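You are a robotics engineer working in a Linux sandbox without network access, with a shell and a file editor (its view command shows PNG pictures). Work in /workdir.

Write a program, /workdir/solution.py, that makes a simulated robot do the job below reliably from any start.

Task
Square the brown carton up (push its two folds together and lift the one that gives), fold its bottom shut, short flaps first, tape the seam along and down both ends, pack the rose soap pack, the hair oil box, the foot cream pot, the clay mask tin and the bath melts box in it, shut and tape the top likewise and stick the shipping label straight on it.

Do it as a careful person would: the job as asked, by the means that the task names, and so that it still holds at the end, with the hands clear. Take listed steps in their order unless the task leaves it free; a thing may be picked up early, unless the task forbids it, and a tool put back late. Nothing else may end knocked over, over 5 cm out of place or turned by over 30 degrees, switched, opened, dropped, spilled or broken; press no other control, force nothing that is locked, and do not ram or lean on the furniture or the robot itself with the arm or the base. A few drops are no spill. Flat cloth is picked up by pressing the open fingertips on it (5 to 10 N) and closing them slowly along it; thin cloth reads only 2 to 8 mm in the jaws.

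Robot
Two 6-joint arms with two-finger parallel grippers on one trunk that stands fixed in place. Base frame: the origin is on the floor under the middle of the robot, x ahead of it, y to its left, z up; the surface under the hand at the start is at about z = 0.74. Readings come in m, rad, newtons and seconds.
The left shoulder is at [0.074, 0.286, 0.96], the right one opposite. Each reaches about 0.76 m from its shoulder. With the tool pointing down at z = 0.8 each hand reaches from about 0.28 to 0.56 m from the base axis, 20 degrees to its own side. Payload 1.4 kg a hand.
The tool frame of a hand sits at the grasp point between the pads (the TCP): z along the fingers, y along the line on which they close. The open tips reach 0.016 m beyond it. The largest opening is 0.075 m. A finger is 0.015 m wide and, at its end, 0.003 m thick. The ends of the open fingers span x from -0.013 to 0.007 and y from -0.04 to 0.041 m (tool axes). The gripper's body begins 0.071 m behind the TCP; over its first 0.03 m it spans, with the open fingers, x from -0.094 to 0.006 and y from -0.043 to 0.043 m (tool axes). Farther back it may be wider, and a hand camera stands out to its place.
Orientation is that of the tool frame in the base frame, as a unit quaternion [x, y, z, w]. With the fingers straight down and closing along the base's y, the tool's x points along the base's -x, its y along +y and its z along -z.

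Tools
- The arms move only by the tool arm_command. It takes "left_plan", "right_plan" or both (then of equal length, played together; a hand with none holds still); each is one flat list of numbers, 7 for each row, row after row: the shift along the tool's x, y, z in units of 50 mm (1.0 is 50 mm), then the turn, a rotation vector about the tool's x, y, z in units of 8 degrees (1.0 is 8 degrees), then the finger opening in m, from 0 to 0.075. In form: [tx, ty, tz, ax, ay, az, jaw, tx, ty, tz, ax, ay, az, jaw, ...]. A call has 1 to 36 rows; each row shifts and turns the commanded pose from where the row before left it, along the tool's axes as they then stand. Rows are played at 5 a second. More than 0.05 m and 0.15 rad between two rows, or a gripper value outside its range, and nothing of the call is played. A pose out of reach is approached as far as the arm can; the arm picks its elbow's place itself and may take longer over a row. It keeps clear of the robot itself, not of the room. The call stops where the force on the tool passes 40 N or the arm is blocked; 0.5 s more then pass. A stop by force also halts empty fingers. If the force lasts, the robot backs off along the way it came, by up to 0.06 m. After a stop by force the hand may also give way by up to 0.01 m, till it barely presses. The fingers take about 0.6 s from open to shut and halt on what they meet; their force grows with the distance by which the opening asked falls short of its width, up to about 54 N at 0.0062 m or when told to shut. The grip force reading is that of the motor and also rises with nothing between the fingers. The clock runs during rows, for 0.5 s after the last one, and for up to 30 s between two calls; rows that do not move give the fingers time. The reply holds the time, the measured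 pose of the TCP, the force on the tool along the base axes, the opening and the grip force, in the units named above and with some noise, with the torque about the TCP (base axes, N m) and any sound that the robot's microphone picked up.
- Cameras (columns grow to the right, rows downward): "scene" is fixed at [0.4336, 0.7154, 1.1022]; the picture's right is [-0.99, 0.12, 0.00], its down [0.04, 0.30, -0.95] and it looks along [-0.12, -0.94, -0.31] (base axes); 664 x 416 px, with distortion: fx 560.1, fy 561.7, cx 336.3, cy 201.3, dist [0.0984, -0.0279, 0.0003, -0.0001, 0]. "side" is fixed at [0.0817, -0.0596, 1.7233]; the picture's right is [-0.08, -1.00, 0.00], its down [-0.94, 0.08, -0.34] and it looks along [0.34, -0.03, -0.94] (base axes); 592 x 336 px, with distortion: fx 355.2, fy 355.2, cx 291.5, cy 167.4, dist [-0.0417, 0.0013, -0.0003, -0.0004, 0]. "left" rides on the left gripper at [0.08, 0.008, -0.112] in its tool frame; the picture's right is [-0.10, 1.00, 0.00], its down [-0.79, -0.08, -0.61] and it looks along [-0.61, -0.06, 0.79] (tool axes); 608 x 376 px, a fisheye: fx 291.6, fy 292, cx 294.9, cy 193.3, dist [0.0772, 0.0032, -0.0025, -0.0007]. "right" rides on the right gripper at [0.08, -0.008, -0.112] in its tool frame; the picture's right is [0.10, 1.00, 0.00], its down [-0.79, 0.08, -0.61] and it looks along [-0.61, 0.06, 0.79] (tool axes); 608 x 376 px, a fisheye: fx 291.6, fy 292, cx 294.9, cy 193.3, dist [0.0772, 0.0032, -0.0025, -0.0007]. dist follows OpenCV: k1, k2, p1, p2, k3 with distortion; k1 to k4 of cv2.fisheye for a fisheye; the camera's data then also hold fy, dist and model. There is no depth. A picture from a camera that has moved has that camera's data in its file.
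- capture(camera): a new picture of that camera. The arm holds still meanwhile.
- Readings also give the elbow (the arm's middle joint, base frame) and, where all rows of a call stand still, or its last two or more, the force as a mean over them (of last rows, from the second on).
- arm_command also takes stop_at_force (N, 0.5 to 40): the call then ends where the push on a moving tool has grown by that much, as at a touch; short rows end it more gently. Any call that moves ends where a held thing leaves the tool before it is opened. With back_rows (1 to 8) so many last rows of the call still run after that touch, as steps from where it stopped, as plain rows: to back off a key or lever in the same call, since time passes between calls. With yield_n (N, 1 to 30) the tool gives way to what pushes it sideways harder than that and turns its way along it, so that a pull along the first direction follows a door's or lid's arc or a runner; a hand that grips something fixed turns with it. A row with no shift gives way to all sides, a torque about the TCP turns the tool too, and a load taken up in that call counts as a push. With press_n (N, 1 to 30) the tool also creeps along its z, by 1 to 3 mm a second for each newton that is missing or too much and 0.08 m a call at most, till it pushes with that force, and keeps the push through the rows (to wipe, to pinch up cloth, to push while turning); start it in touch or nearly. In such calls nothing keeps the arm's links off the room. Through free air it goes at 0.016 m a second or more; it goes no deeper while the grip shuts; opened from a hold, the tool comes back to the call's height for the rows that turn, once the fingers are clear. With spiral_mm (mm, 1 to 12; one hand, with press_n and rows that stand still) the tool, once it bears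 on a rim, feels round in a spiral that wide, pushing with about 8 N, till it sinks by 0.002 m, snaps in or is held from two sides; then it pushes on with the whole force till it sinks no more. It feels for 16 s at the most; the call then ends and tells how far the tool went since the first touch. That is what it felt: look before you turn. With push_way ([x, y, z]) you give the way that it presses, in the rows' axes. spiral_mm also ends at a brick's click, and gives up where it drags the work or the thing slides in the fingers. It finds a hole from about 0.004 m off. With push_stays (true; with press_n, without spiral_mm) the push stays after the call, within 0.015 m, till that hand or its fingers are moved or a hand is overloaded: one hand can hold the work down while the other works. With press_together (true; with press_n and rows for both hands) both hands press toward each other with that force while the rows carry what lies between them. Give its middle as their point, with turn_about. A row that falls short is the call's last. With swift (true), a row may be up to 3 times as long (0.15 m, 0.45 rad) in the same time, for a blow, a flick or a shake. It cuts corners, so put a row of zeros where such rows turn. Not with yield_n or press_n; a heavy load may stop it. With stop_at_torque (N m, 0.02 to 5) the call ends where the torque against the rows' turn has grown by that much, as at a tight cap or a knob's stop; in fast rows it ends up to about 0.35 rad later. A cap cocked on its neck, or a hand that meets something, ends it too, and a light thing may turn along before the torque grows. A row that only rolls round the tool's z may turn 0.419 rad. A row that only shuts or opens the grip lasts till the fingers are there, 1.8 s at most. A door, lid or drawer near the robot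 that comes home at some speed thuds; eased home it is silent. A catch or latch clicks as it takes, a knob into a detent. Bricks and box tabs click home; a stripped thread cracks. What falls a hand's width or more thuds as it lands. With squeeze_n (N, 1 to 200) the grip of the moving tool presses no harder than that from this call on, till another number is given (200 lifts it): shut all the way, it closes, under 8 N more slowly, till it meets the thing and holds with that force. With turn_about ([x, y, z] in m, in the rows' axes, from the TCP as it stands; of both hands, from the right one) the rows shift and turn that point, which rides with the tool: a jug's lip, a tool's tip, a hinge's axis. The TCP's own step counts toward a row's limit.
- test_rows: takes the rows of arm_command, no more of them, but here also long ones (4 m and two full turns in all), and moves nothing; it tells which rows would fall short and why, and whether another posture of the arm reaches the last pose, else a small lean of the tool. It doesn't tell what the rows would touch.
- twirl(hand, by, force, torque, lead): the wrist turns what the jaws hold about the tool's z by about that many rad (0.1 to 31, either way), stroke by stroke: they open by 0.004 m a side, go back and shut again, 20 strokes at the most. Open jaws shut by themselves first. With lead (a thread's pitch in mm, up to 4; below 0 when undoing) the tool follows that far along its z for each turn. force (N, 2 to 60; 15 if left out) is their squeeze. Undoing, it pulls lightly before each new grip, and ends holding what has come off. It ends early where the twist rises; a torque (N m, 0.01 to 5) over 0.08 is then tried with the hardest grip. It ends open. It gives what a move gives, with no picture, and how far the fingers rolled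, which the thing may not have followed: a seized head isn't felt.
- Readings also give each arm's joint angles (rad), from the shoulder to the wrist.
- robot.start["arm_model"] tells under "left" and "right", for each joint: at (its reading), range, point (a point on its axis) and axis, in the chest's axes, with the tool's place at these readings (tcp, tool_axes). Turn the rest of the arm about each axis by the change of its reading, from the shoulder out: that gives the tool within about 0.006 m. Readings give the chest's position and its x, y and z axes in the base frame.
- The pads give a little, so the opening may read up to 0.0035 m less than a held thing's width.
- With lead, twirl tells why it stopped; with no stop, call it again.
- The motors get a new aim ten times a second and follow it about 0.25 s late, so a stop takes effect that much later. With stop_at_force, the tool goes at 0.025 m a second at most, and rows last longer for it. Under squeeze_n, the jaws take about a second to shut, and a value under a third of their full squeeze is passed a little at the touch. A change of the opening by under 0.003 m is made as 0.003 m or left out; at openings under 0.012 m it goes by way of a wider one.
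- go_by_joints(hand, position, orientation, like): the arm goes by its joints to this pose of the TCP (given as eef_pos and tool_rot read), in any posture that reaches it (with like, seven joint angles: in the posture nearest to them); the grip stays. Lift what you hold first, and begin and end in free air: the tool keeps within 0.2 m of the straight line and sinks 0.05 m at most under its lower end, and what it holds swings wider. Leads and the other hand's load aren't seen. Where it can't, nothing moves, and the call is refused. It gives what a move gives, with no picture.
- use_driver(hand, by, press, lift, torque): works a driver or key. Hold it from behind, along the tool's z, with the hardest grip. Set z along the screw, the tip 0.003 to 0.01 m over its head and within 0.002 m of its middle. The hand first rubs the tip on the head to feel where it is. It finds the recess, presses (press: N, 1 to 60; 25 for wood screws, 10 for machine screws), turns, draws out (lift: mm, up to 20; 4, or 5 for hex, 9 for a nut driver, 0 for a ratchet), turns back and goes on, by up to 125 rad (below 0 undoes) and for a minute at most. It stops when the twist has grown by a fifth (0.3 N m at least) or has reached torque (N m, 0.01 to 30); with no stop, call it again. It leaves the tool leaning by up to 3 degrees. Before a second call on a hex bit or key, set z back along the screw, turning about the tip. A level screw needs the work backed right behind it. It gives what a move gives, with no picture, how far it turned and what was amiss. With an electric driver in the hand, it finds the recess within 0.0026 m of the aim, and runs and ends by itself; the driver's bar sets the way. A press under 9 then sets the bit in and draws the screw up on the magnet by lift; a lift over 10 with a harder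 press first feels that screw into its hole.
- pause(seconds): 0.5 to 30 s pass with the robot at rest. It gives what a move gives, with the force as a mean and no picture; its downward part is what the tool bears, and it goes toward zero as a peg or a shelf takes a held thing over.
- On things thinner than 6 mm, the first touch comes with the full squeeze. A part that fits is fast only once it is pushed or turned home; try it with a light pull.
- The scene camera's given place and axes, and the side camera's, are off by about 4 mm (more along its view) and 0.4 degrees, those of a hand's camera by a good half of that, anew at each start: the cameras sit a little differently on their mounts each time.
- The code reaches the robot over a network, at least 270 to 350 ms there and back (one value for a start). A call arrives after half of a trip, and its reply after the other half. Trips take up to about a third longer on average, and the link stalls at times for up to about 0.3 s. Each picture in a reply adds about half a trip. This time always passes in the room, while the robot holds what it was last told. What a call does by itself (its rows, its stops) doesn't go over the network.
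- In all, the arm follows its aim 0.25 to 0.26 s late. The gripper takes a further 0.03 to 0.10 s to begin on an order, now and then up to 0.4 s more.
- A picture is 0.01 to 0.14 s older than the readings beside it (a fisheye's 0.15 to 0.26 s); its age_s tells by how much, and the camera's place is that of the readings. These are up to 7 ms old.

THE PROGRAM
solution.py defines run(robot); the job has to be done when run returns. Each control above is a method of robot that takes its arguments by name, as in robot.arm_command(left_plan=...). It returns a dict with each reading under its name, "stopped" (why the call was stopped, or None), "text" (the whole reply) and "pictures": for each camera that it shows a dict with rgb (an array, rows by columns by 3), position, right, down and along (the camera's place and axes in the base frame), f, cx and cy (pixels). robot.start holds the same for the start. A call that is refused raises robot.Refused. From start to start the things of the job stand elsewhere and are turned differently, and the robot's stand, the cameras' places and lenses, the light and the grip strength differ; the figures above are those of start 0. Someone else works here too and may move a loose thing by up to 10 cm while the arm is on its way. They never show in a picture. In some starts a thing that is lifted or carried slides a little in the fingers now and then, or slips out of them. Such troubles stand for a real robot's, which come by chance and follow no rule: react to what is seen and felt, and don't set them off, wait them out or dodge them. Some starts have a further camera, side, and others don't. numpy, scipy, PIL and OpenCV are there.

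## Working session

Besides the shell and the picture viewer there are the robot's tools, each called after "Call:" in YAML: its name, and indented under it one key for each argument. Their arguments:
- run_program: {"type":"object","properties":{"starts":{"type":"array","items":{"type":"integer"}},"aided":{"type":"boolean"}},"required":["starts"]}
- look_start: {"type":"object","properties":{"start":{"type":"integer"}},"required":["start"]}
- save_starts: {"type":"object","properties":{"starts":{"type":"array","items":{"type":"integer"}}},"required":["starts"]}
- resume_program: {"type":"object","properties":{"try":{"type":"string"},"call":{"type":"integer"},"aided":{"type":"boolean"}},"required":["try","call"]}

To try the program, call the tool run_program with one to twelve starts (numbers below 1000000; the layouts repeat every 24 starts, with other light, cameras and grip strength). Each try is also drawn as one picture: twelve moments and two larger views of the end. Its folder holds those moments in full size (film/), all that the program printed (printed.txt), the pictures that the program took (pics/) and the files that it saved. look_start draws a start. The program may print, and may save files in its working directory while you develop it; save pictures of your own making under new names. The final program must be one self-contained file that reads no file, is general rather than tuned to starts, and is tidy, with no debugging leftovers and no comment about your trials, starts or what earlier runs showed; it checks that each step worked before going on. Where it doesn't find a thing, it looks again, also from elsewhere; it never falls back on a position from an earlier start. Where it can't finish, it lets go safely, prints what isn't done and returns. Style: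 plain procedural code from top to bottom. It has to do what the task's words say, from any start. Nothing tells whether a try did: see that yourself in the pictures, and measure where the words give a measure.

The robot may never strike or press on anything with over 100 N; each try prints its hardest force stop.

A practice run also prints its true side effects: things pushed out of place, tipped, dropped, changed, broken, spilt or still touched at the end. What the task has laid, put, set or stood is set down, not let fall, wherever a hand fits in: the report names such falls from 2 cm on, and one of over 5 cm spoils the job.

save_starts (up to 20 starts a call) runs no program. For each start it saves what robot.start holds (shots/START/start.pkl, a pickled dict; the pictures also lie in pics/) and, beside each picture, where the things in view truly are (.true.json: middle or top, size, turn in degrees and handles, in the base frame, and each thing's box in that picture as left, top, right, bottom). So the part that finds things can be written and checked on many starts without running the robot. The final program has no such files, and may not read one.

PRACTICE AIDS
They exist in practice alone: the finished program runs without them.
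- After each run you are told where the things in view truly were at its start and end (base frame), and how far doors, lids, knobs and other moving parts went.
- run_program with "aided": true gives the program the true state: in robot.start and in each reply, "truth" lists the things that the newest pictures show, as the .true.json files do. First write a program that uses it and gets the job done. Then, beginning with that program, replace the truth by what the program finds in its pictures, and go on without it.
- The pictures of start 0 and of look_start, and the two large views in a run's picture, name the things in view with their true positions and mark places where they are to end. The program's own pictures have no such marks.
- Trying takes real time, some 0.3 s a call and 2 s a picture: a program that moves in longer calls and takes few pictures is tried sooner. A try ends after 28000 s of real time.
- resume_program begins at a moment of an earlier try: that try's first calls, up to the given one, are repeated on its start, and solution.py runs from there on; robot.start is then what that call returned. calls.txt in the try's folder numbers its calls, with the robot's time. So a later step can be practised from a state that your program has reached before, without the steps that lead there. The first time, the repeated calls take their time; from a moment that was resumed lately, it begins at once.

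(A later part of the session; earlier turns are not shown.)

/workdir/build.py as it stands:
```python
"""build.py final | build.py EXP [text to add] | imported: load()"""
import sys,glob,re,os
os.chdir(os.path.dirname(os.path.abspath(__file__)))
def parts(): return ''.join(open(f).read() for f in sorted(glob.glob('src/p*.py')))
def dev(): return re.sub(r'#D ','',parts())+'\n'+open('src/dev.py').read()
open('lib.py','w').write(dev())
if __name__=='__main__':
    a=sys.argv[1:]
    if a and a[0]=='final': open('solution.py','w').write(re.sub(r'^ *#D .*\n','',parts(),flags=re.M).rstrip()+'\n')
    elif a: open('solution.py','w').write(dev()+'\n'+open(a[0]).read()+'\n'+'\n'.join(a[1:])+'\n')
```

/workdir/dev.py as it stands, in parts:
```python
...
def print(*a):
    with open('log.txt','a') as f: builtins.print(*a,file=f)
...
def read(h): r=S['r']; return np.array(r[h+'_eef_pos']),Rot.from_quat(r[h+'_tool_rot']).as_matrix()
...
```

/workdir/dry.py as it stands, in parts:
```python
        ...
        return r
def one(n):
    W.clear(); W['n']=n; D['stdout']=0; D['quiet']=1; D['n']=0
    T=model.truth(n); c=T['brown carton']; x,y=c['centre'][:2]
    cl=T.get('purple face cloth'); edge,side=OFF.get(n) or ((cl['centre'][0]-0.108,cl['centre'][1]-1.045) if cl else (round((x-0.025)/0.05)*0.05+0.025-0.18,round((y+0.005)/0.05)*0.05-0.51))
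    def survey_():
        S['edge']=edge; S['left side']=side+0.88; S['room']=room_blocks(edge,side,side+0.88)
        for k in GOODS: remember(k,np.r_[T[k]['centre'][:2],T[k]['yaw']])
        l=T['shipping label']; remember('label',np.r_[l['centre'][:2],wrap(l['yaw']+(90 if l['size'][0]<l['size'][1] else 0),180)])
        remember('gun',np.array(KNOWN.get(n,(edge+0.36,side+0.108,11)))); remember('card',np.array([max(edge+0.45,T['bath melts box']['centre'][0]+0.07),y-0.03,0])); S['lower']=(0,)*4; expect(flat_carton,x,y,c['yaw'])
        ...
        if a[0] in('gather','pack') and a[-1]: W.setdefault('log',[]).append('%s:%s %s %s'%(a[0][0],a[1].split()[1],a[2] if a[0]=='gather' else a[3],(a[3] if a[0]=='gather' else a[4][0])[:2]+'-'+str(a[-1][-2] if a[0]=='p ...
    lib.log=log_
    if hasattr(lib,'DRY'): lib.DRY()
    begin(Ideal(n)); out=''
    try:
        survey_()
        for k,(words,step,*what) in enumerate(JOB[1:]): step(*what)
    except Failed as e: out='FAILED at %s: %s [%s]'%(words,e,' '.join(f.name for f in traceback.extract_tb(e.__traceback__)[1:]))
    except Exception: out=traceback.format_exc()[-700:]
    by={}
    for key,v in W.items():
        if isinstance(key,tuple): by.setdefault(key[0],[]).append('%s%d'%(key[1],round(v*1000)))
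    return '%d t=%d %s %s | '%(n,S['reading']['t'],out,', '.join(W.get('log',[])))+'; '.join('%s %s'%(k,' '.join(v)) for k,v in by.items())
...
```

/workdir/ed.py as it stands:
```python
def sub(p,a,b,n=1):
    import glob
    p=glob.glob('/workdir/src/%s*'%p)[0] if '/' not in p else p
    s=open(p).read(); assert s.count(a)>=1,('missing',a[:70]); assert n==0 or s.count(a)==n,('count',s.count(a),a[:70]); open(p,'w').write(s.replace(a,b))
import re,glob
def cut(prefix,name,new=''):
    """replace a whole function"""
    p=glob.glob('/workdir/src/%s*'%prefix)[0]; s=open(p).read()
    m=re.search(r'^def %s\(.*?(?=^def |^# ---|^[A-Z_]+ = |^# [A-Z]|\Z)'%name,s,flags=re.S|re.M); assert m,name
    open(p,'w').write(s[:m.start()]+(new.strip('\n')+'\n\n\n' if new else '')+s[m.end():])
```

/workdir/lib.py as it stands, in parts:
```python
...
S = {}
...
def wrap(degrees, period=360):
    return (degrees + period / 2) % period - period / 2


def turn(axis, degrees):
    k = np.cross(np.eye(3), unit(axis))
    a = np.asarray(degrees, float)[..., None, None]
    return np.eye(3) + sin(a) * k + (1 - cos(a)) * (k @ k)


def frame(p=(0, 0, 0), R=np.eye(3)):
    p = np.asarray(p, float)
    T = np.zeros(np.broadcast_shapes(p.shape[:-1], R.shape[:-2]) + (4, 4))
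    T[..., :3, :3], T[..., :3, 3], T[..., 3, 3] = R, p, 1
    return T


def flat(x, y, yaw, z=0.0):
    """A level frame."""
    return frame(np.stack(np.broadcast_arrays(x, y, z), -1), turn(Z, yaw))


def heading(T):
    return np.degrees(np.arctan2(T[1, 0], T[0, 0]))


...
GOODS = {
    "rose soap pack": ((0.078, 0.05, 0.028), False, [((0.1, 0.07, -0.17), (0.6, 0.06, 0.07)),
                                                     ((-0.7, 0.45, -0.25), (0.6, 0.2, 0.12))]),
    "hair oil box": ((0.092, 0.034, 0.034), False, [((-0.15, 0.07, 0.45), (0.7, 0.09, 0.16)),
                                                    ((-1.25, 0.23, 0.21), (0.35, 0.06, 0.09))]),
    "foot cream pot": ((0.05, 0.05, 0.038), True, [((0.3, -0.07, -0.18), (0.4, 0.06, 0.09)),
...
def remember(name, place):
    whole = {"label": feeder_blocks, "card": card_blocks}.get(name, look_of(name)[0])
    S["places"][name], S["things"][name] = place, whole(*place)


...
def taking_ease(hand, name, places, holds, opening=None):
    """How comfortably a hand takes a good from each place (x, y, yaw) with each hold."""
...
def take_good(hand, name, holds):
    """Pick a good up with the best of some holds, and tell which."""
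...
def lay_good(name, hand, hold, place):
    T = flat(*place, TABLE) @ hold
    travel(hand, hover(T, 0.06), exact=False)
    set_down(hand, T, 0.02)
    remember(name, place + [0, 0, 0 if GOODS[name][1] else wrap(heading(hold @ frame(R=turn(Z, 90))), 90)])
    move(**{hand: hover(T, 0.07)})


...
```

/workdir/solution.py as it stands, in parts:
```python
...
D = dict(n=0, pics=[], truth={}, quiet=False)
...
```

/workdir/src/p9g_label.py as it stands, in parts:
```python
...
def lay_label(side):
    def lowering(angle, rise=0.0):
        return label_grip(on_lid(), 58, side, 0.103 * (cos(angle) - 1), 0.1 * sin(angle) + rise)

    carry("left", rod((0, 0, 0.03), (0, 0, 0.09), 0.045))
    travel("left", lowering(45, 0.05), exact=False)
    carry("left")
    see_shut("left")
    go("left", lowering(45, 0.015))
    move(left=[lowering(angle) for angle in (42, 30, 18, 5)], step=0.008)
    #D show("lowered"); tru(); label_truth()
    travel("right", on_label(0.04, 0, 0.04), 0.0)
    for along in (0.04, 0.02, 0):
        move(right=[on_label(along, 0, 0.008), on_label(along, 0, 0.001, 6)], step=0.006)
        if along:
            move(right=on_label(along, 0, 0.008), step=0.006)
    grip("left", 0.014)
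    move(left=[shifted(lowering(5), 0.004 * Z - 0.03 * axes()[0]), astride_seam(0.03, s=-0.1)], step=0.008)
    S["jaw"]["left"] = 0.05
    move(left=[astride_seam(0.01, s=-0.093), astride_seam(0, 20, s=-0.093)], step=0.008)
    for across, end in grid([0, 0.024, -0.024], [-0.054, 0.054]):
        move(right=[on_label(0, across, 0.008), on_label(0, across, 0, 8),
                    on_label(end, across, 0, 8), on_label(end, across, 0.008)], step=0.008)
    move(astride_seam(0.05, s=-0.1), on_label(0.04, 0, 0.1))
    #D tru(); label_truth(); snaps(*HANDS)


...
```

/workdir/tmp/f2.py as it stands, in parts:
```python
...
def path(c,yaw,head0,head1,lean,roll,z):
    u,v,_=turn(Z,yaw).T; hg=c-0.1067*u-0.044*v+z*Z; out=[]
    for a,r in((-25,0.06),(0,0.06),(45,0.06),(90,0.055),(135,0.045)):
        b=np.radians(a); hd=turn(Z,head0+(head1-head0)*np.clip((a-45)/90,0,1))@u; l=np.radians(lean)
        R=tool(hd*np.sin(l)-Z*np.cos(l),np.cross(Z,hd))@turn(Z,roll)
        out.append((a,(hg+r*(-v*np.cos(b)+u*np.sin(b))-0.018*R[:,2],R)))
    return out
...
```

```bash
cd /workdir; grep -n "lib\.\w* *=\|setattr" dry.py | cut -c1-220 | head -20; sed -i 's/^def one(/lib.tape_shows=lambda pics: True\ndef one(/' dry.py; python3 - <<'EOF'
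import re
s=open('/workdir/dry.py').read()
s=s.replace("traceback.format_exc()","traceback.format_exc()[-200:]")
open('/workdir/dry.py','w').write(s)
EOF
OMP_NUM_THREADS=1 timeout 570 python3 dry.py 4 13 15 17 23 1 2 22 7 19 9 11 | cut -c1-300
```

```text
71:    lib.log=log_
4 t=1061  g:melts 0.000 pu-1, g:oil 0.017 dr-l, p:oil 0.017 sh-l, p:mask 0.007 sh-l, p:melts 0.008 sh-r | take_good l:label1; fold_far_flap lframe-5; press_down lframe-8
13 t=1082  g:melts 0.012 sh-r, g:cream 0.013 sh-r, p:soap 0.009 sh-r, p:oil 0.013 sh-l, p:cream 0.000 sh-l, p:melts 0.014 sh-l | set_down r:label-2 l:label-7; lean_over l:melts-3; stand_up lframe-2; take_good l:label1 r:label-3; hold_lid l:label-4
15 t=1060  g:melts 0.018 sh-l, g:soap 0.001 sh-r, g:cream 0.011 dr-l, p:soap 0.007 sh-l, p:soap 0.007 sh-l, p:soap 0.007 sh-l, p:soap 0.007 sh-l, p:cream 0.009 sh-r | drag_good lframe-5; lean_over l:label2; stand_up lframe-2
17 t=1057  g:melts 0.006 sh-r, g:mask 0.012 sh-l, g:cream 0.001 sh-l, p:soap 0.018 sh-l, p:cream 0.017 sh-l | lean_over l:soap-3; stand_up lframe-3; hold_lid lspare2; lay_tape lspare4
23 t=1135  g:melts 0.006 sh-r, p:soap 0.015 sh-l, p:oil 0.008 sh-l, p:oil 0.018 sh-l, p:cream 0.008 sh-l, p:mask 0.014 dr-l, p:mask 0.016 sh-l | crack_open l:mask-7; lean_over l:mask-4; stand_up lspare0
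1 t=1055  p:soap 0.018 sh-l, p:oil 0.018 sh-l, p:mask 0.016 sh-l, p:melts 0.007 sh-r | grip_gun rroom-2; let_gun_go rroom-3
2 t=1064  g:cream 0.018 sh-r, g:soap 0.017 dr-l, p:oil 0.017 sh-l, p:mask 0.017 sh-r, p:melts 0.014 dr-r, p:melts 0.011 sh-r | crack_open l:oil1; drag_good rspare4
22 t=1058  g:melts 0.008 sh-r, g:mask 0.006 sh-r, g:oil 0.014 dr-l, p:soap 0.018 sh-l, p:oil 0.013 sh-l | take_good l:label-3; shift_gun rspare6; let_gun_go rspare6
7 t=1032  p:soap 0.005 sh-r, p:oil 0.018 sh-l, p:melts 0.017 sh-r | crack_open l:cream-4; take_good rspare6
19 t=1064  g:melts 0.018 sh-r, g:mask 0.012 sh-r, p:oil 0.014 sh-l, p:cream 0.008 sh-l | 
9 t=990  g:oil 0.009 dr-r, p:soap 0.018 sh-l, p:oil 0.015 sh-r | 
11 t=1003  p:mask 0.018 sh-l, p:melts 0.017 sh-l | crack_open l:cream-5 rspare0; lean_over rspare1
```

```bash
cd /workdir; sed -n 55,90p dry.py | cut -c1-260
```

```text
        for h in HANDS: park(h)
    def see_carton_(*hands,scan=()):
        v=S['places']['carton'].copy(); fn=where()
        if scan and scan[0][0]==3: v[3]=18 if v[3]<30 else 90
        for k,ch in scan:
            if k>3 and len(ch)>3: v[k]={'bend_short_flap':27,'crease_short_flaps':68,'fold_long_flaps':50,'tape_seam':90,'hold_seam':90}.get(sys._getframe(2).f_code.co_name,v[k])
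        expect(S['shape'],*v); return False
    def see_thing_(name,*hands): W['good']=name; return False
    def fell(name): W['good']=name; return False
    shows=iter([False,True]*3)
    nothing=lambda *a,**k: None
    lib.__dict__.update(see_carton=see_carton_,see_thing=see_thing_,see_gun_in_hand=lambda:True,label_shows=lambda *a:next(shows),snap=nothing,snaps=nothing,tru=lambda *a:{},mark=nothing,gun_truth=nothing,wall_truth=nothing,inspect_ends=nothing,good_truth=noth
    def roll_(way,drift,aside=0.0):
        for s_,z,slope,*push in way: move(right=roller_at(s_,z,slope),step=0.008)
    lib.__dict__.update(roll=roll_,pushing_point=lambda h,p,push:apply(pose(h),p))
    def log_(*a):
        if a[0] in('gather','pack') and a[-1]: W.setdefault('log',[]).append('%s:%s %s %s'%(a[0][0],a[1].split()[1],a[2] if a[0]=='gather' else a[3],(a[3] if a[0]=='gather' else a[4][0])[:2]+'-'+str(a[-1][-2] if a[0]=='pack' else a[-1][0])[0]))
    lib.log=log_
    if hasattr(lib,'DRY'): lib.DRY()
    begin(Ideal(n)); out=''
    try:
        survey_()
        for k,(words,step,*what) in enumerate(JOB[1:]): step(*what)
    except Failed as e: out='FAILED at %s: %s [%s]'%(words,e,' '.join(f.name for f in traceback.extract_tb(e.__traceback__)[1:]))
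    except Exception: out=traceback.format_exc()[-200:][-700:]
    by={}
    for key,v in W.items():
        if isinstance(key,tuple): by.setdefault(key[0],[]).append('%s%d'%(key[1],round(v*1000)))
    return '%d t=%d %s %s | '%(n,S['reading']['t'],out,', '.join(W.get('log',[])))+'; '.join('%s %s'%(k,' '.join(v)) for k,v in by.items())
if __name__=='__main__':
    with mp.Pool(2) as p:
        for line in p.imap(one,[int(a) for a in sys.argv[1:]] or range(24)): print(line,flush=True)
```

```bash
cd /workdir; cat > tmp/dv.py <<'EOF'
import sys; sys.path.insert(0,'/workdir')
import dry, lib
from lib import *
def hook():
    old=lib.log
    def lg(*a):
        old(*a)
        if a[0] in ('gather','pack'): print(a[:2],S['places'][a[1]].round(3),a[2:],'carton',S['places']['carton'][:3],flush=True)
    lib.log=lg
lib.DRY=hook
print(dry.one(int(sys.argv[1])))
EOF
(OMP_NUM_THREADS=1 python3 tmp/dv.py 15 > tmp/15.txt &  OMP_NUM_THREADS=1 python3 tmp/dv.py 13 > tmp/13.txt; wait); cut -c1-220 tmp/15.txt tmp/13.txt
```

```text
('gather', 'bath melts box') [  0.5    -0.135 152.   ] ('0.018', 'shift_good', ('left', array([  0.547,  -0.096, 150.   ]))) carton [  0.325  -0.155 -90.   ]
('gather', 'rose soap pack') [  0.225   0.155 -87.   ] ('0.001', 'shift_good', ('right', array([  0.239,   0.146, 270.   ]))) carton [  0.325  -0.155 -90.   ]
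('gather', 'foot cream pot') [  0.195   0.026 -91.   ] ('0.011', 'drag_good', ('left', array([  0.237,  -0.016, -91.   ]))) carton [  0.325  -0.155 -90.   ]
('pack', 'rose soap pack') [  0.239   0.146 282.   ] (array([24, 28]), '0.007', ('shift_good', 'left', array([  0.239,   0.146, 270.   ]))) carton [  0.4   -0.21 -58.  ]
('pack', 'rose soap pack') [  0.239   0.146 282.   ] (array([24, 28]), '0.007', ('shift_good', 'left', array([  0.239,   0.146, 270.   ]))) carton [  0.4   -0.21 -58.  ]
('pack', 'rose soap pack') [  0.239   0.146 282.   ] (array([24, 28]), '0.007', ('shift_good', 'left', array([  0.239,   0.146, 270.   ]))) carton [  0.4   -0.21 -58.  ]
('pack', 'rose soap pack') [  0.239   0.146 282.   ] (array([24, 28]), '0.007', ('shift_good', 'left', array([  0.239,   0.146, 270.   ]))) carton [  0.4   -0.21 -58.  ]
('pack', 'hair oil box') [   0.336    0.197 -160.   ] (array([20, 24]), '0.012', None) carton [  0.4   -0.21 -58.  ]
('pack', 'foot cream pot') [  0.237  -0.016 -91.   ] (array([28, 40]), '0.009', ('shift_good', 'right', array([0.305, 0.146, 0.   ]))) carton [  0.4   -0.21 -58.  ]
('pack', 'foot cream pot') [0.305 0.146 0.   ] (array([28, 40]), '0.020', None) carton [  0.4   -0.21 -58.  ]
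('pack', 'clay mask tin') [ 0.276  0.047 20.   ] (array([ 0, 12]), '0.030', None) carton [  0.4   -0.21 -58.  ]
('pack', 'bath melts box') [  0.547  -0.096 150.   ] (array([28, 32]), '0.017', None) carton [  0.4   -0.21 -58.  ]
15 t=1060  g:melts 0.018 sh-l, g:soap 0.001 sh-r, g:cream 0.011 dr-l, p:soap 0.007 sh-l, p:soap 0.007 sh-l, p:soap 0.007 sh-l, p:soap 0.007 sh-l, p:cream 0.009 sh-r | drag_good lframe-5; lean_over l:label2; stand_up lfra
('gather', 'bath melts box') [   0.582   -0.062 -176.   ] ('0.012', 'shift_good', ('right', array([  0.304,  -0.065, 210.   ]))) carton [  0.325  -0.255 -90.   ]
('gather', 'foot cream pot') [  0.404  -0.108 154.   ] ('0.013', 'shift_good', ('right', array([ 0.37 , -0.043, 90.   ]))) carton [  0.325  -0.255 -90.   ]
('pack', 'rose soap pack') [   0.238    0.093 -129.   ] (array([24, 28]), '0.009', ('shift_good', 'right', array([ 0.26 , -0.285, 90.   ]))) carton [  0.44  -0.24 -58.  ]
('pack', 'rose soap pack') [  0.26   -0.285 102.   ] (array([24, 28]), '0.019', None) carton [  0.44  -0.24 -58.  ]
('pack', 'hair oil box') [  0.363   0.101 -93.   ] (array([20, 24]), '0.013', ('shift_good', 'left', array([  0.304,   0.067, 240.   ]))) carton [  0.44  -0.24 -58.  ]
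('pack', 'hair oil box') [  0.304   0.067 240.   ] (array([20, 24]), '0.027', None) carton [  0.44  -0.24 -58.  ]
('pack', 'foot cream pot') [ 0.37  -0.043 90.   ] (array([28, 28]), '0.000', ('shift_good', 'left', array([ 0.37 ,  0.067, 60.   ]))) carton [  0.44  -0.24 -58.  ]
('pack', 'foot cream pot') [ 0.37   0.067 60.   ] (array([28, 28]), '0.009', None) carton [  0.44  -0.24 -58.  ]
('pack', 'clay mask tin') [ 0.241 -0.004 39.   ] (array([ 0, 12]), '0.016', None) carton [  0.44  -0.24 -58.  ]
('pack', 'bath melts box') [  0.304  -0.065 198.   ] (array([28, 32]), '0.014', ('shift_good', 'left', array([  0.326,  -0.021, 210.   ]))) carton [  0.44  -0.24 -58.  ]
('pack', 'bath melts box') [  0.326  -0.021 210.   ] (array([28, 32]), '0.021', None) carton [  0.44  -0.24 -58.  ]
13 t=1082  g:melts 0.012 sh-r, g:cream 0.013 sh-r, p:soap 0.009 sh-r, p:oil 0.013 sh-l, p:cream 0.000 sh-l, p:melts 0.014 sh-l | set_down r:label-2 l:label-7; lean_over l:melts-3; stand_up lframe-2; take_good l:label1 r:
```

```bash
cd /workdir; cat > e1.py <<'EOF'
from ed import sub,cut
sub('p9f_', """def good_balls(name, hold):
""", '''def squared(name, hold):
    """What a hold becomes when the shutting jaws turn the good square to them."""
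    skew = 0 if GOODS[name][1] else wrap(heading(hold @ frame(R=turn(Z, 90))), 90)
    return flat(0, 0, -skew) @ hold


def good_balls(name, hold):
''')
sub('p9f_', """                score = taking_ease(hand, name, places[some], [holds[k]], opening)[:, 0]
                score = np.minimum(score, rating[some])
""", """                laid = squared(name, holds[k]) if opening is None else holds[k]
                score = np.minimum(taking_ease(hand, name, places[some], [laid], opening)[:, 0], rating[some])
""")
sub('p9f_', "if score >= 0 or max(best_ease", "if score > 0.004 or max(best_ease")
sub('p9f_', """            del S["things"][name]
            S["load"] = name, hand, hold
""", """            del S["things"][name]
            hold = squared(name, hold)
            S["load"] = name, hand, hold
""")
sub('p9f_', """    remember(name, place + [0, 0, 0 if GOODS[name][1] else wrap(heading(hold @ frame(R=turn(Z, 90))), 90)])
""", """    remember(name, place)
""")
sub('p9f_', """    take_good(hand, name, [hold])
    lay_good(name, hand, hold, place)
""", """    lay_good(name, hand, take_good(hand, name, [hold]), place)
""")
EOF
python3 e1.py; python3 build.py; OMP_NUM_THREADS=1 timeout 570 python3 dry.py 4 13 15 17 23 1 2 22 7 19 9 20 | cut -c1-300
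```

```text
4 t=1058  g:melts 0.000 pu-1, g:oil 0.017 dr-l, p:oil 0.017 sh-l, p:mask 0.007 sh-l, p:melts 0.008 sh-r | take_good l:label1; fold_far_flap lframe-5; press_down lframe-8
13 t=1023  g:melts 0.012 sh-r, g:cream 0.012 sh-r, p:soap 0.009 sh-r, p:oil 0.013 sh-l, p:cream 0.009 dr-r | set_down r:label-3; lean_over l:melts0; stand_up lframe-2; hold_lid l:label-4
15 t=970  g:melts 0.018 sh-l, g:soap 0.015 dr-l, g:cream 0.011 dr-l, p:cream 0.009 sh-r | lean_over l:label2; stand_up lframe-2
17 t=1097  g:melts 0.006 sh-r, g:mask 0.012 sh-l, g:cream 0.011 dr-l, g:cream 0.008 sh-l, p:soap 0.018 sh-l, p:cream 0.012 sh-l, p:melts 0.018 sh-l | set_down r:label2; lean_over l:soap-3; stand_up lframe-3; hold_lid lspare2; lay_tape lspare4
23 t=1115  g:melts 0.006 sh-r, p:soap 0.015 sh-l, p:oil 0.008 sh-l, p:cream 0.008 sh-l, p:mask 0.014 dr-l, p:mask 0.016 sh-l | crack_open l:mask-7; lean_over l:mask-4; stand_up lspare0
1 t=1060  p:soap 0.018 sh-l, p:oil 0.018 sh-l, p:mask 0.016 sh-l, p:melts 0.007 sh-r | grip_gun rroom-2; let_gun_go rroom-3
2 t=1063  g:cream 0.018 sh-r, g:soap 0.017 dr-l, p:oil 0.017 sh-l, p:mask 0.017 sh-r, p:melts 0.014 dr-r, p:melts 0.011 sh-r | crack_open l:oil1; drag_good rspare4
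22 t=1058  g:melts 0.008 sh-r, g:mask 0.006 sh-r, g:oil 0.014 dr-l, p:soap 0.018 sh-l, p:oil 0.013 sh-l | take_good l:label-6; shift_gun rspare6; let_gun_go rspare6
7 t=1033  p:soap 0.005 sh-r, p:oil 0.018 sh-l, p:melts 0.017 sh-r | crack_open l:cream-4; take_good r:label2 rspare6
19 t=1064  g:melts 0.018 sh-r, g:mask 0.012 sh-r, p:oil 0.014 sh-l, p:cream 0.008 sh-l | 
9 t=989  g:oil 0.009 dr-r, p:soap 0.018 sh-l, p:oil 0.015 sh-r | 
20 t=1050  p:oil 0.017 sh-l, p:mask 0.018 sh-l, p:melts 0.018 sh-l | grip_gun rroom-1; let_gun_go rroom-1; take_good rspare4; pack_good rspare5; tape_left_wall arms23
```

```bash
cd /workdir; cat exp/full.py; sed -i 's/    #D tru(); label_truth(); snaps(\*HANDS)/    #D tru(); label_truth()/' src/p9g_label.py; cp exp/full.py exp/lean.py; cat >> exp/lean.py <<'EOF'

def tru(cam='scene'): return D['truth']
def wall_truth(): pass
def inspect_ends(): pass
EOF
python3 build.py exp/lean.py; tail -22 solution.py | cut -c1-150
```

```text
whole=run
def run(robot):
    try: whole(robot)
    finally: save_pics()
    def view(a,b,c): return [frame(at(0.11+a,-b,z+0.06),pointing(-c*u+0.5*v-0.75*Z,u-v))]
    travel('right',view(*choose('right',view,grid([0.06,0.03,0],[0.03,0.08],[0.4,0.2,0]))[0])[0],0.075,exact=False); snap('right'); park('right')
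def good_truth(name):
    t=D['truth'].get(name)
    return t and (np.round(1000*apply(inverse(flat(*S['places']['carton'][:3],TABLE)),t['centre'])),round(wrap(t['yaw']-S['places']['carton'][2],180))

def label_truth():
    t=D['truth'].get('shipping label'); log('     label',t and {k:v for k,v in t.items() if k not in('name','box')})
def wall_truth():
    S['robot'].capture(camera='scene'); T=D['truth']; C=inverse(flat(*S['places']['carton'][:3]))
    log('     true', *[(k[13:18], *[int(x) for x in np.round(1000*apply(C,T[k]['centre']))[:2]]) for k in ('brown carton left wall','brown carton righ

whole=run
def run(robot):
    try: whole(robot)
    finally: save_pics()

def tru(cam='scene'): return D['truth']
def wall_truth(): pass
def inspect_ends(): pass
```

Call:
run_program:
  starts: [73,80,82,84,87,67,70,72,55,57,64,68]
  aided: true

```text
start 73: the program ran to its end; ended at 1695 s after 931 calls; force stops 0; side effects: none; picture: runs/111_start73/film.png
truly, at the start (base frame, m): brown carton middle [0.475, -0.184, 0.742], turned -90.0 degrees; rose soap pack middle [0.413, 0.121, 0.754], turned -18.0 degrees; brown carton inside top [0.433, -0.184, 0.818], turned -90.0 degrees; hair oil box middle [0.563, 0.181, 0.757], turned -88.0 degrees; foot cream pot middle [0.393, 0.012, 0.759], turned 24.0 degrees; clay mask tin middle [0.549, 0.028, 0.754], turned 32.0 degrees; bath melts box middle [0.726, -0.135, 0.758], turned -122.0 degrees; shipping label middle [0.662, 0.093, 0.815], turned -101.0 degrees; brown carton left bottom flap middle [0.392, -0.154, 0.748], turned to 0.0 degrees (shut 90.0, open 0.0); brown carton front bottom flap middle [0.389, -0.184, 0.742], turned to 0.0 degrees (shut 90.0, open 0.0); brown carton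 back bottom flap middle [0.388, -0.334, 0.751], turned to 0.0 degrees (shut 90.0, open 0.0); brown carton left wall middle [0.475, -0.154, 0.748], turned to 2.0 degrees (shut 90.0, open 0.0); purple face cloth middle [0.452, 0.384, 0.768], its own corners [[0.475, 0.497, 0.743], [0.511, 0.38, 0.745], [0.418, 0.27, 0.743], [0.516, 0.402, 0.786]], 21% lying open; brown carton right bottom flap middle [0.392, -0.364, 0.744], turned to -0.0 degrees (shut 90.0, open 0.0); brown carton back wall middle [0.475, -0.334, 0.751], turned to 178.0 degrees (shut 90.0, open 0.0); brown carton right wall middle [0.475, -0.364, 0.744], turned to 2.0 degrees (shut 90.0, open 0.0)
truly, at the end (base frame, m): brown carton middle [0.515, -0.177, 0.79], turned -61.0 degrees; shipping label middle [0.415, -0.232, 0.84], turned -151.0 degrees; brown carton back top flap middle [0.414, -0.232, 0.838], turned to 90.3 degrees (shut 90.0, open 0.0); brown carton back wall middle [0.38, -0.251, 0.79], turned to 89.8 degrees (shut 90.0, open 0.0); purple face cloth middle [0.452, 0.384, 0.768], its own corners [[0.475, 0.497, 0.743], [0.511, 0.38, 0.745], [0.418, 0.27, 0.743], [0.516, 0.402, 0.786]], 21% lying open; brown carton right top flap middle [0.481, -0.274, 0.834], turned to 90.0 degrees (shut 90.0, open 0.0); brown carton right wall middle [0.5, -0.307, 0.79], turned to 90.2 degrees (shut 90.0, open 0.0); brown carton left top flap middle [0.414, -0.154, 0.834], turned to 90.0 degrees (shut 90.0, open 0.0); brown carton front top flap middle [0.481, -0.195, 0.838], turned to 90.2 degrees (shut 90.0, open 0.0); brown carton back bottom flap middle [0.414, -0.232, 0.742], turned to 90.0 degrees (shut 90.0, open 0.0); brown carton left wall middle [0.395, -0.121, 0.79], turned to 90.2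 degrees (shut 90.0, open 0.0); brown carton left bottom flap middle [0.414, -0.154, 0.745], turned to 89.7 degrees (shut 90.0, open 0.0); soap dish middle [0.1, -0.8, 0.852], turned 180.0 degrees
truly, parts that move: brown carton left bottom flap turns from 90 (shut) to 0 (open) degrees: 0 at the start, -0.6 to 128.1 on the way, 89.7 at the end; brown carton front bottom flap turns from 90 (shut) to 0 (open) degrees: 0 at the start, -1.5 to 90.3 on the way, 90 at the end; brown carton back bottom flap turns from 90 (shut) to 0 (open) degrees: 0 at the start, -14.1 to 90.3 on the way, 90 at the end; brown carton left wall turns from 90 (shut) to 0 (open) degrees: 2 at the start, 2 to 104.6 on the way, 90.2 at the end; brown carton right bottom flap turns from 90 (shut) to 0 (open) degrees: -0 at the start, -3.8 to 117.4 on the way, 89.7 at the end; brown carton back wall turns from 90 (shut) to 0 (open) degrees: 178 at the start, 45.3 to 178 on the way, 89.8 at the end; brown carton right wall turns from 90 (shut) to 0 (open) degrees: 2 at the start, 2 to 134.7 on the way, 90.2 at the end; brown carton left top flap turns from 90 (shut) to 0 (open) degrees: 0 at the start, -61.4 to 128.2 on the way, 90 at the end
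Trouble: the bath melts box has been moved to a tight place.
The carton is packed, sealed and labelled.

start 80: the program ran to its end; ended at 1725 s after 902 calls; force stops 0; side effects: none; picture: runs/111_start80/film.png
truly, at the start (base frame, m): brown carton middle [0.465, -0.113, 0.742], turned -82.0 degrees; rose soap pack middle [0.318, 0.181, 0.754], turned -160.0 degrees; brown carton inside top [0.423, -0.119, 0.818], turned -82.0 degrees; hair oil box middle [0.422, 0.209, 0.757], turned -107.0 degrees; foot cream pot middle [0.326, 0.073, 0.759], turned 12.0 degrees; clay mask tin middle [0.463, 0.077, 0.754], turned 104.0 degrees; bath melts box middle [0.712, 0.144, 0.758], turned 116.0 degrees; shipping label middle [0.514, 0.231, 0.815], turned -86.0 degrees; brown carton left bottom flap middle [0.379, -0.095, 0.748], turned to 0.0 degrees (shut 90.0, open 0.0); brown carton front bottom flap middle [0.379, -0.125, 0.742], turned to 0.0 degrees (shut 90.0, open 0.0); brown carton left wall middle [0.461, -0.083, 0.748], turned to 2.0 degrees (shut 90.0, open 0.0); brown carton back bottom flap middle [0.4, -0.274, 0.751], turned to 0.0 degrees (shut 90.0, open 0.0); label feeder middle [0.54, 0.233, 0.777], turned -86.0 degrees; brown carton right bottom flap middle [0.408, -0.303, 0.744], turned to -0.0 degrees (shut 90.0, open 0.0); brown carton back wall middle [0.485, -0.262, 0.751], turned to 178.0 degrees (shut 90.0, open 0.0); brown carton left top flap middle [0.542, -0.072, 0.748], turned to 0.0 degrees (shut 90.0, open 0.0)
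truly, at the end (base frame, m): brown carton middle [0.469, -0.162, 0.79], turned -61.0 degrees; shipping label middle [0.372, -0.22, 0.84], turned -152.0 degrees; purple face cloth middle [0.352, 0.434, 0.768], its own corners [[0.375, 0.547, 0.743], [0.411, 0.43, 0.745], [0.318, 0.32, 0.743], [0.416, 0.452, 0.786]], 21% lying open; brown carton back top flap middle [0.37, -0.222, 0.838], turned to 90.3 degrees (shut 90.0, open 0.0); brown carton back wall middle [0.336, -0.24, 0.79], turned to 91.8 degrees (shut 90.0, open 0.0); brown carton right top flap middle [0.435, -0.262, 0.834], turned to 90.0 degrees (shut 90.0, open 0.0); brown carton right wall middle [0.454, -0.295, 0.79], turned to 88.2 degrees (shut 90.0, open 0.0); teal tape gun middle [0.452, -0.448, 0.769], turned 18.0 degrees; brown carton front top flap middle [0.435, -0.181, 0.838], turned to 90.3 degrees (shut 90.0, open 0.0); brown carton left top flap middle [0.37, -0.141, 0.834], turned to 90.0 degrees (shut 90.0, open 0.0); brown carton back bottom flap middle [0.37, -0.222, 0.742], turned to 90.1 degrees (shut 90.0, open 0.0); sponge middle [0.33, -0.75, 0.856]; brown carton left wall middle [0.351, -0.108, 0.79], turned to 88.2 degrees (shut 90.0, open 0.0); brown carton left bottom flap middle [0.37, -0.141, 0.745], turned to 89.7 degrees (shut 90.0, open 0.0); soap dispenser pump middle [0.2, -0.84, 0.998], slid to -0.0 (shut 0.0, open 0.013); label feeder middle [0.54, 0.233, 0.777], turned -86.0 degrees
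truly, parts that move: brown carton left bottom flap turns from 90 (shut) to 0 (open) degrees: 0 at the start, -0.4 to 127 on the way, 89.7 at the end; brown carton front bottom flap turns from 90 (shut) to 0 (open) degrees: 0 at the start, -2 to 90.3 on the way, 90 at the end; brown carton left wall turns from 90 (shut) to 0 (open) degrees: 2 at the start, 2 to 105.4 on the way, 88.2 at the end; brown carton back bottom flap turns from 90 (shut) to 0 (open) degrees: 0 at the start, -16.4 to 90.3 on the way, 90.1 at the end; brown carton right bottom flap turns from 90 (shut) to 0 (open) degrees: -0 at the start, -0.4 to 129.4 on the way, 89.7 at the end; brown carton back wall turns from 90 (shut) to 0 (open) degrees: 178 at the start, 46.4 to 178 on the way, 91.8 at the end; brown carton left top flap turns from 90 (shut) to 0 (open) degrees: 0 at the start, -58.8 to 124 on the way, 90 at the end; brown carton right wall turns from 90 (shut) to 0 (open) degrees: 2 at the start, 2 to 133.6 on the way, 88.2 at the end
The carton is packed, sealed and labelled.

start 82: the program ran to its end; ended at 1663 s after 911 calls; force stops 0; side effects: none; picture: runs/111_start82/film.png
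truly, at the start (base frame, m): brown carton middle [0.425, -0.155, 0.742], turned -90.0 degrees; rose soap pack middle [0.346, 0.183, 0.754], turned -73.0 degrees; brown carton inside top [0.383, -0.155, 0.818], turned -90.0 degrees; hair oil box middle [0.415, 0.145, 0.757], turned -94.0 degrees; foot cream pot middle [0.288, 0.047, 0.759], turned 159.0 degrees; clay mask tin middle [0.437, 0.016, 0.754], turned 55.0 degrees; bath melts box middle [0.594, -0.121, 0.758], turned -72.0 degrees; shipping label middle [0.54, 0.115, 0.815], turned -90.0 degrees; purple face cloth middle [0.352, 0.384, 0.768], its own corners [[0.375, 0.497, 0.743], [0.411, 0.38, 0.745], [0.318, 0.27, 0.743], [0.416, 0.402, 0.786]], 21% lying open; brown carton front bottom flap middle [0.339, -0.155, 0.742], turned to 0.0 degrees (shut 90.0, open 0.0); brown carton left bottom flap middle [0.343, -0.125, 0.748], turned to 0.0 degrees (shut 90.0, open 0.0); brown carton back bottom flap middle [0.339, -0.305, 0.751], turned to 0.0 degrees (shut 90.0, open 0.0); brown carton left wall middle [0.425, -0.125, 0.748], turned to 2.0 degrees (shut 90.0, open 0.0); brown carton back wall middle [0.425, -0.305, 0.751], turned to 178.0 degrees (shut 90.0, open 0.0); brown carton right bottom flap middle [0.343, -0.335, 0.744], turned to -0.0 degrees (shut 90.0, open 0.0); brown carton right wall middle [0.425, -0.335, 0.744], turned to 2.0 degrees (shut 90.0, open 0.0)
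truly, at the end (base frame, m): brown carton middle [0.481, -0.194, 0.79], turned -62.0 degrees; shipping label middle [0.383, -0.254, 0.84], turned -153.0 degrees; purple face cloth middle [0.352, 0.384, 0.768], its own corners [[0.375, 0.497, 0.743], [0.411, 0.38, 0.745], [0.318, 0.27, 0.743], [0.416, 0.402, 0.786]], 21% lying open; brown carton back top flap middle [0.381, -0.25, 0.838], turned to 90.3 degrees (shut 90.0, open 0.0); brown carton back wall middle [0.347, -0.268, 0.79], turned to 91.1 degrees (shut 90.0, open 0.0); brown carton right top flap middle [0.446, -0.292, 0.834], turned to 90.0 degrees (shut 90.0, open 0.0); brown carton right wall middle [0.464, -0.326, 0.79], turned to 88.9 degrees (shut 90.0, open 0.0); brown carton left top flap middle [0.383, -0.17, 0.834], turned to 90.0 degrees (shut 90.0, open 0.0); brown carton front top flap middle [0.448, -0.212, 0.838], turned to 90.2 degrees (shut 90.0, open 0.0); brown carton back bottom flap middle [0.38, -0.25, 0.742], turned to 90.0 degrees (shut 90.0, open 0.0); teal tape gun middle [0.464, -0.528, 0.769], turned 8.0 degrees; brown carton left wall middle [0.364, -0.137, 0.79], turned to 88.9 degrees (shut 90.0, open 0.0); brown carton left bottom flap middle [0.383, -0.17, 0.745], turned to 89.7 degrees (shut 90.0, open 0.0); sponge middle [0.33, -0.8, 0.856]
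truly, parts that move: brown carton front bottom flap turns from 90 (shut) to 0 (open) degrees: 0 at the start, -1.7 to 90.3 on the way, 90 at the end; brown carton left bottom flap turns from 90 (shut) to 0 (open) degrees: 0 at the start, -0.8 to 122.8 on the way, 89.7 at the end; brown carton back bottom flap turns from 90 (shut) to 0 (open) degrees: 0 at the start, -14 to 90.3 on the way, 90 at the end; brown carton left wall turns from 90 (shut) to 0 (open) degrees: 2 at the start, 2 to 104.3 on the way, 88.9 at the end; brown carton back wall turns from 90 (shut) to 0 (open) degrees: 178 at the start, 45.9 to 178 on the way, 91.1 at the end; brown carton right bottom flap turns from 90 (shut) to 0 (open) degrees: -0 at the start, -4.3 to 129 on the way, 89.7 at the end; brown carton right wall turns from 90 (shut) to 0 (open) degrees: 2 at the start, 2 to 134.1 on the way, 88.9 at the end; brown carton right top flap turns from 90 (shut) to 0 (open) degrees: -0 at the start, -63.5 to 127.6 on the way, 90 at the end
Trouble: the bath melts box has been moved to a tight place.
The carton is packed, sealed and labelled.

start 84: the program ran to its end; ended at 1736 s after 934 calls; force stops 0; side effects: none; picture: runs/111_start84/film.png
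truly, at the start (base frame, m): brown carton middle [0.421, -0.178, 0.742], turned -81.0 degrees; rose soap pack middle [0.333, 0.135, 0.754], turned -88.0 degrees; brown carton inside top [0.38, -0.184, 0.818], turned -81.0 degrees; hair oil box middle [0.467, 0.094, 0.757], turned -8.0 degrees; foot cream pot middle [0.318, 0.01, 0.759], turned -162.0 degrees; clay mask tin middle [0.486, 0.008, 0.754], turned -110.0 degrees; bath melts box middle [0.626, -0.059, 0.758], turned -110.0 degrees; shipping label middle [0.578, 0.132, 0.815], turned -92.0 degrees; purple face cloth middle [0.352, 0.384, 0.768], its own corners [[0.375, 0.497, 0.743], [0.411, 0.38, 0.745], [0.318, 0.27, 0.743], [0.416, 0.402, 0.786]], 21% lying open; brown carton back bottom flap middle [0.359, -0.339, 0.751], turned to 0.0 degrees (shut 90.0, open 0.0); brown carton back wall middle [0.444, -0.326, 0.751], turned to 178.0 degrees (shut 90.0, open 0.0); brown carton right bottom flap middle [0.368, -0.368, 0.744], turned to -0.0 degrees (shut 90.0, open 0.0); brown carton front bottom flap middle [0.336, -0.191, 0.742], turned to 0.0 degrees (shut 90.0, open 0.0); brown carton right wall middle [0.449, -0.356, 0.744], turned to 2.0 degrees (shut 90.0, open 0.0); brown carton left bottom flap middle [0.335, -0.161, 0.748], turned to 0.0 degrees (shut 90.0, open 0.0); brown carton left wall middle [0.417, -0.148, 0.748], turned to 2.0 degrees (shut 90.0, open 0.0)
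truly, at the end (base frame, m): brown carton middle [0.476, -0.184, 0.79], turned -61.0 degrees; shipping label middle [0.376, -0.246, 0.84], turned -153.0 degrees; purple face cloth middle [0.352, 0.384, 0.768], its own corners [[0.375, 0.497, 0.743], [0.411, 0.38, 0.745], [0.318, 0.27, 0.743], [0.416, 0.402, 0.786]], 21% lying open; brown carton back top flap middle [0.376, -0.241, 0.838], turned to 90.3 degrees (shut 90.0, open 0.0); brown carton back wall middle [0.343, -0.26, 0.79], turned to 90.5 degrees (shut 90.0, open 0.0); brown carton right top flap middle [0.443, -0.282, 0.834], turned to 90.0 degrees (shut 90.0, open 0.0); brown carton right wall middle [0.461, -0.315, 0.79], turned to 89.5 degrees (shut 90.0, open 0.0); brown carton left top flap middle [0.376, -0.162, 0.834], turned to 90.0 degrees (shut 90.0, open 0.0); brown carton front top flap middle [0.443, -0.202, 0.838], turned to 90.2 degrees (shut 90.0, open 0.0); brown carton back bottom flap middle [0.376, -0.241, 0.742], turned to 90.0 degrees (shut 90.0, open 0.0); teal tape gun middle [0.492, -0.504, 0.769], turned 3.0 degrees; brown carton left wall middle [0.357, -0.129, 0.79], turned to 89.5 degrees (shut 90.0, open 0.0); brown carton left bottom flap middle [0.376, -0.162, 0.745], turned to 89.7 degrees (shut 90.0, open 0.0); sponge middle [0.33, -0.8, 0.856]
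truly, parts that move: brown carton back bottom flap turns from 90 (shut) to 0 (open) degrees: 0 at the start, -13.1 to 90.4 on the way, 90 at the end; brown carton back wall turns from 90 (shut) to 0 (open) degrees: 178 at the start, 47 to 178 on the way, 90.5 at the end; brown carton right bottom flap turns from 90 (shut) to 0 (open) degrees: -0 at the start, -0.4 to 127.9 on the way, 89.7 at the end; brown carton front bottom flap turns from 90 (shut) to 0 (open) degrees: 0 at the start, -1.5 to 90.3 on the way, 90 at the end; brown carton right wall turns from 90 (shut) to 0 (open) degrees: 2 at the start, 2 to 133 on the way, 89.5 at the end; brown carton left bottom flap turns from 90 (shut) to 0 (open) degrees: 0 at the start, -0.4 to 124.8 on the way, 89.7 at the end; brown carton left wall turns from 90 (shut) to 0 (open) degrees: 2 at the start, 2 to 103.8 on the way, 89.5 at the end; brown carton back top flap turns from 90 (shut) to 0 (open) degrees: 0 at the start, -15.4 to 90.3 on the way, 90.3 at the end
Trouble: a long flap cannot be gripped.
Trouble: a thing has slipped from the fingers.
The carton is packed, sealed and labelled.

start 87: the program ran to its end; ended at 1801 s after 950 calls; force stops 0; side effects: none; picture: runs/111_start87/film.png
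truly, at the start (base frame, m): brown carton middle [0.325, -0.155, 0.742], turned -90.0 degrees; rose soap pack middle [0.225, 0.155, 0.754], turned -87.0 degrees; brown carton inside top [0.283, -0.155, 0.818], turned -90.0 degrees; hair oil box middle [0.336, 0.197, 0.757], turned -160.0 degrees; foot cream pot middle [0.195, 0.026, 0.759], turned -91.0 degrees; clay mask tin middle [0.276, 0.047, 0.754], turned 20.0 degrees; bath melts box middle [0.5, -0.135, 0.758], turned 152.0 degrees; shipping label middle [0.44, 0.115, 0.815], turned -90.0 degrees; brown carton left wall middle [0.325, -0.125, 0.748], turned to 2.0 degrees (shut 90.0, open 0.0); brown carton left bottom flap middle [0.243, -0.125, 0.748], turned to 0.0 degrees (shut 90.0, open 0.0); brown carton front bottom flap middle [0.239, -0.155, 0.742], turned to 0.0 degrees (shut 90.0, open 0.0); label feeder middle [0.466, 0.115, 0.777], turned -90.0 degrees; brown carton left top flap middle [0.407, -0.125, 0.748], turned to 0.0 degrees (shut 90.0, open 0.0); brown carton front top flap middle [0.411, -0.155, 0.742], turned to 0.0 degrees (shut 90.0, open 0.0); brown carton back wall middle [0.325, -0.305, 0.751], turned to 178.0 degrees (shut 90.0, open 0.0); brown carton back bottom flap middle [0.239, -0.305, 0.751], turned to 0.0 degrees (shut 90.0, open 0.0)
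truly, at the end (base frame, m): brown carton middle [0.489, -0.162, 0.79], turned -62.0 degrees; shipping label middle [0.389, -0.217, 0.84], turned -153.0 degrees; purple face cloth middle [0.252, 0.384, 0.768], its own corners [[0.275, 0.497, 0.743], [0.311, 0.38, 0.745], [0.218, 0.27, 0.743], [0.316, 0.402, 0.786]], 21% lying open; teal tape gun middle [0.359, -0.526, 0.769], turned 10.0 degrees; brown carton back top flap middle [0.388, -0.218, 0.838], turned to 90.2 degrees (shut 90.0, open 0.0); brown carton back wall middle [0.355, -0.236, 0.79], turned to 90.6 degrees (shut 90.0, open 0.0); brown carton right top flap middle [0.454, -0.26, 0.834], turned to 89.9 degrees (shut 90.0, open 0.0); brown carton right wall middle [0.472, -0.293, 0.79], turned to 89.4 degrees (shut 90.0, open 0.0); brown carton left top flap middle [0.389, -0.139, 0.834], turned to 89.8 degrees (shut 90.0, open 0.0); brown carton front top flap middle [0.456, -0.18, 0.838], turned to 90.1 degrees (shut 90.0, open 0.0); blue sleep shorts middle [0.507, 0.356, 0.772], its own corners (two of the hem, then the upper outer ends) [[0.555, 0.316, 0.741], [0.535, 0.426, 0.741], [0.558, 0.443, 0.766], [0.598, 0.313, 0.745]], the middle of its top edge [0.515, 0.441, 0.785], 19% lying open; brown carton back bottom flap middle [0.388, -0.218, 0.742], turned to 90.1 degrees (shut 90.0, open 0.0); brown carton left wall middle [0.371, -0.105, 0.79], turned to 89.4 degrees (shut 90.0, open 0.0); sponge middle [0.23, -0.8, 0.856]; brown carton left bottom flap middle [0.389, -0.139, 0.745], turned to 89.7 degrees (shut 90.0, open 0.0); brown carton front bottom flap middle [0.456, -0.18, 0.742], turned to 90.1 degrees (shut 90.0, open 0.0)
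truly, parts that move: brown carton left wall turns from 90 (shut) to 0 (open) degrees: 2 at the start, 2 to 134.1 on the way, 89.4 at the end; brown carton left bottom flap turns from 90 (shut) to 0 (open) degrees: 0 at the start, 0 to 122.9 on the way, 89.7 at the end; brown carton front bottom flap turns from 90 (shut) to 0 (open) degrees: 0 at the start, -1.6 to 90.3 on the way, 90.1 at the end; brown carton left top flap turns from 90 (shut) to 0 (open) degrees: 0 at the start, -62.6 to 127.3 on the way, 89.8 at the end; brown carton front top flap turns from 90 (shut) to 0 (open) degrees: 0 at the start, -32.1 to 90.3 on the way, 90.1 at the end; brown carton back wall turns from 90 (shut) to 0 (open) degrees: 178 at the start, 45.9 to 178 on the way, 90.6 at the end; brown carton back bottom flap turns from 90 (shut) to 0 (open) degrees: 0 at the start, -22.7 to 90.3 on the way, 90.1 at the end; brown carton back top flap turns from 90 (shut) to 0 (open) degrees: 0 at the start, -15 to 90.3 on the way, 90.2 at the end
Trouble: the foot cream pot has been moved to a tight place.
The carton is packed, sealed and labelled.

start 67: the program ran to its end; ended at 1075 s after 564 calls; force stops 0; side effects: order cream on the floor; picture: runs/111_start67/film.png
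truly, at the start (base frame, m): brown carton middle [0.455, -0.257, 0.742], turned -90.0 degrees; rose soap pack middle [0.354, 0.013, 0.754], turned -141.0 degrees; brown carton inside top [0.413, -0.257, 0.818], turned -90.0 degrees; hair oil box middle [0.562, 0.042, 0.757], turned -84.0 degrees; foot cream pot middle [0.355, -0.09, 0.759], turned -73.0 degrees; clay mask tin middle [0.548, -0.091, 0.754], turned -69.0 degrees; bath melts box middle [0.657, -0.235, 0.758], turned 86.0 degrees; shipping label middle [0.661, -0.01, 0.815], turned -86.0 degrees; brown carton front bottom flap middle [0.369, -0.257, 0.742], turned to 0.0 degrees (shut 90.0, open 0.0); brown carton back bottom flap middle [0.369, -0.407, 0.751], turned to 0.0 degrees (shut 90.0, open 0.0); brown carton left bottom flap middle [0.373, -0.227, 0.748], turned to 0.0 degrees (shut 90.0, open 0.0); purple face cloth middle [0.402, 0.284, 0.768], its own corners [[0.425, 0.397, 0.743], [0.461, 0.28, 0.745], [0.368, 0.17, 0.743], [0.466, 0.302, 0.786]], 21% lying open; brown carton right bottom flap middle [0.373, -0.437, 0.744], turned to -0.0 degrees (shut 90.0, open 0.0); brown carton back wall middle [0.455, -0.407, 0.751], turned to 178.0 degrees (shut 90.0, open 0.0); brown carton left wall middle [0.455, -0.227, 0.748], turned to 2.0 degrees (shut 90.0, open 0.0); brown carton right wall middle [0.455, -0.438, 0.744], turned to 2.0 degrees (shut 90.0, open 0.0)
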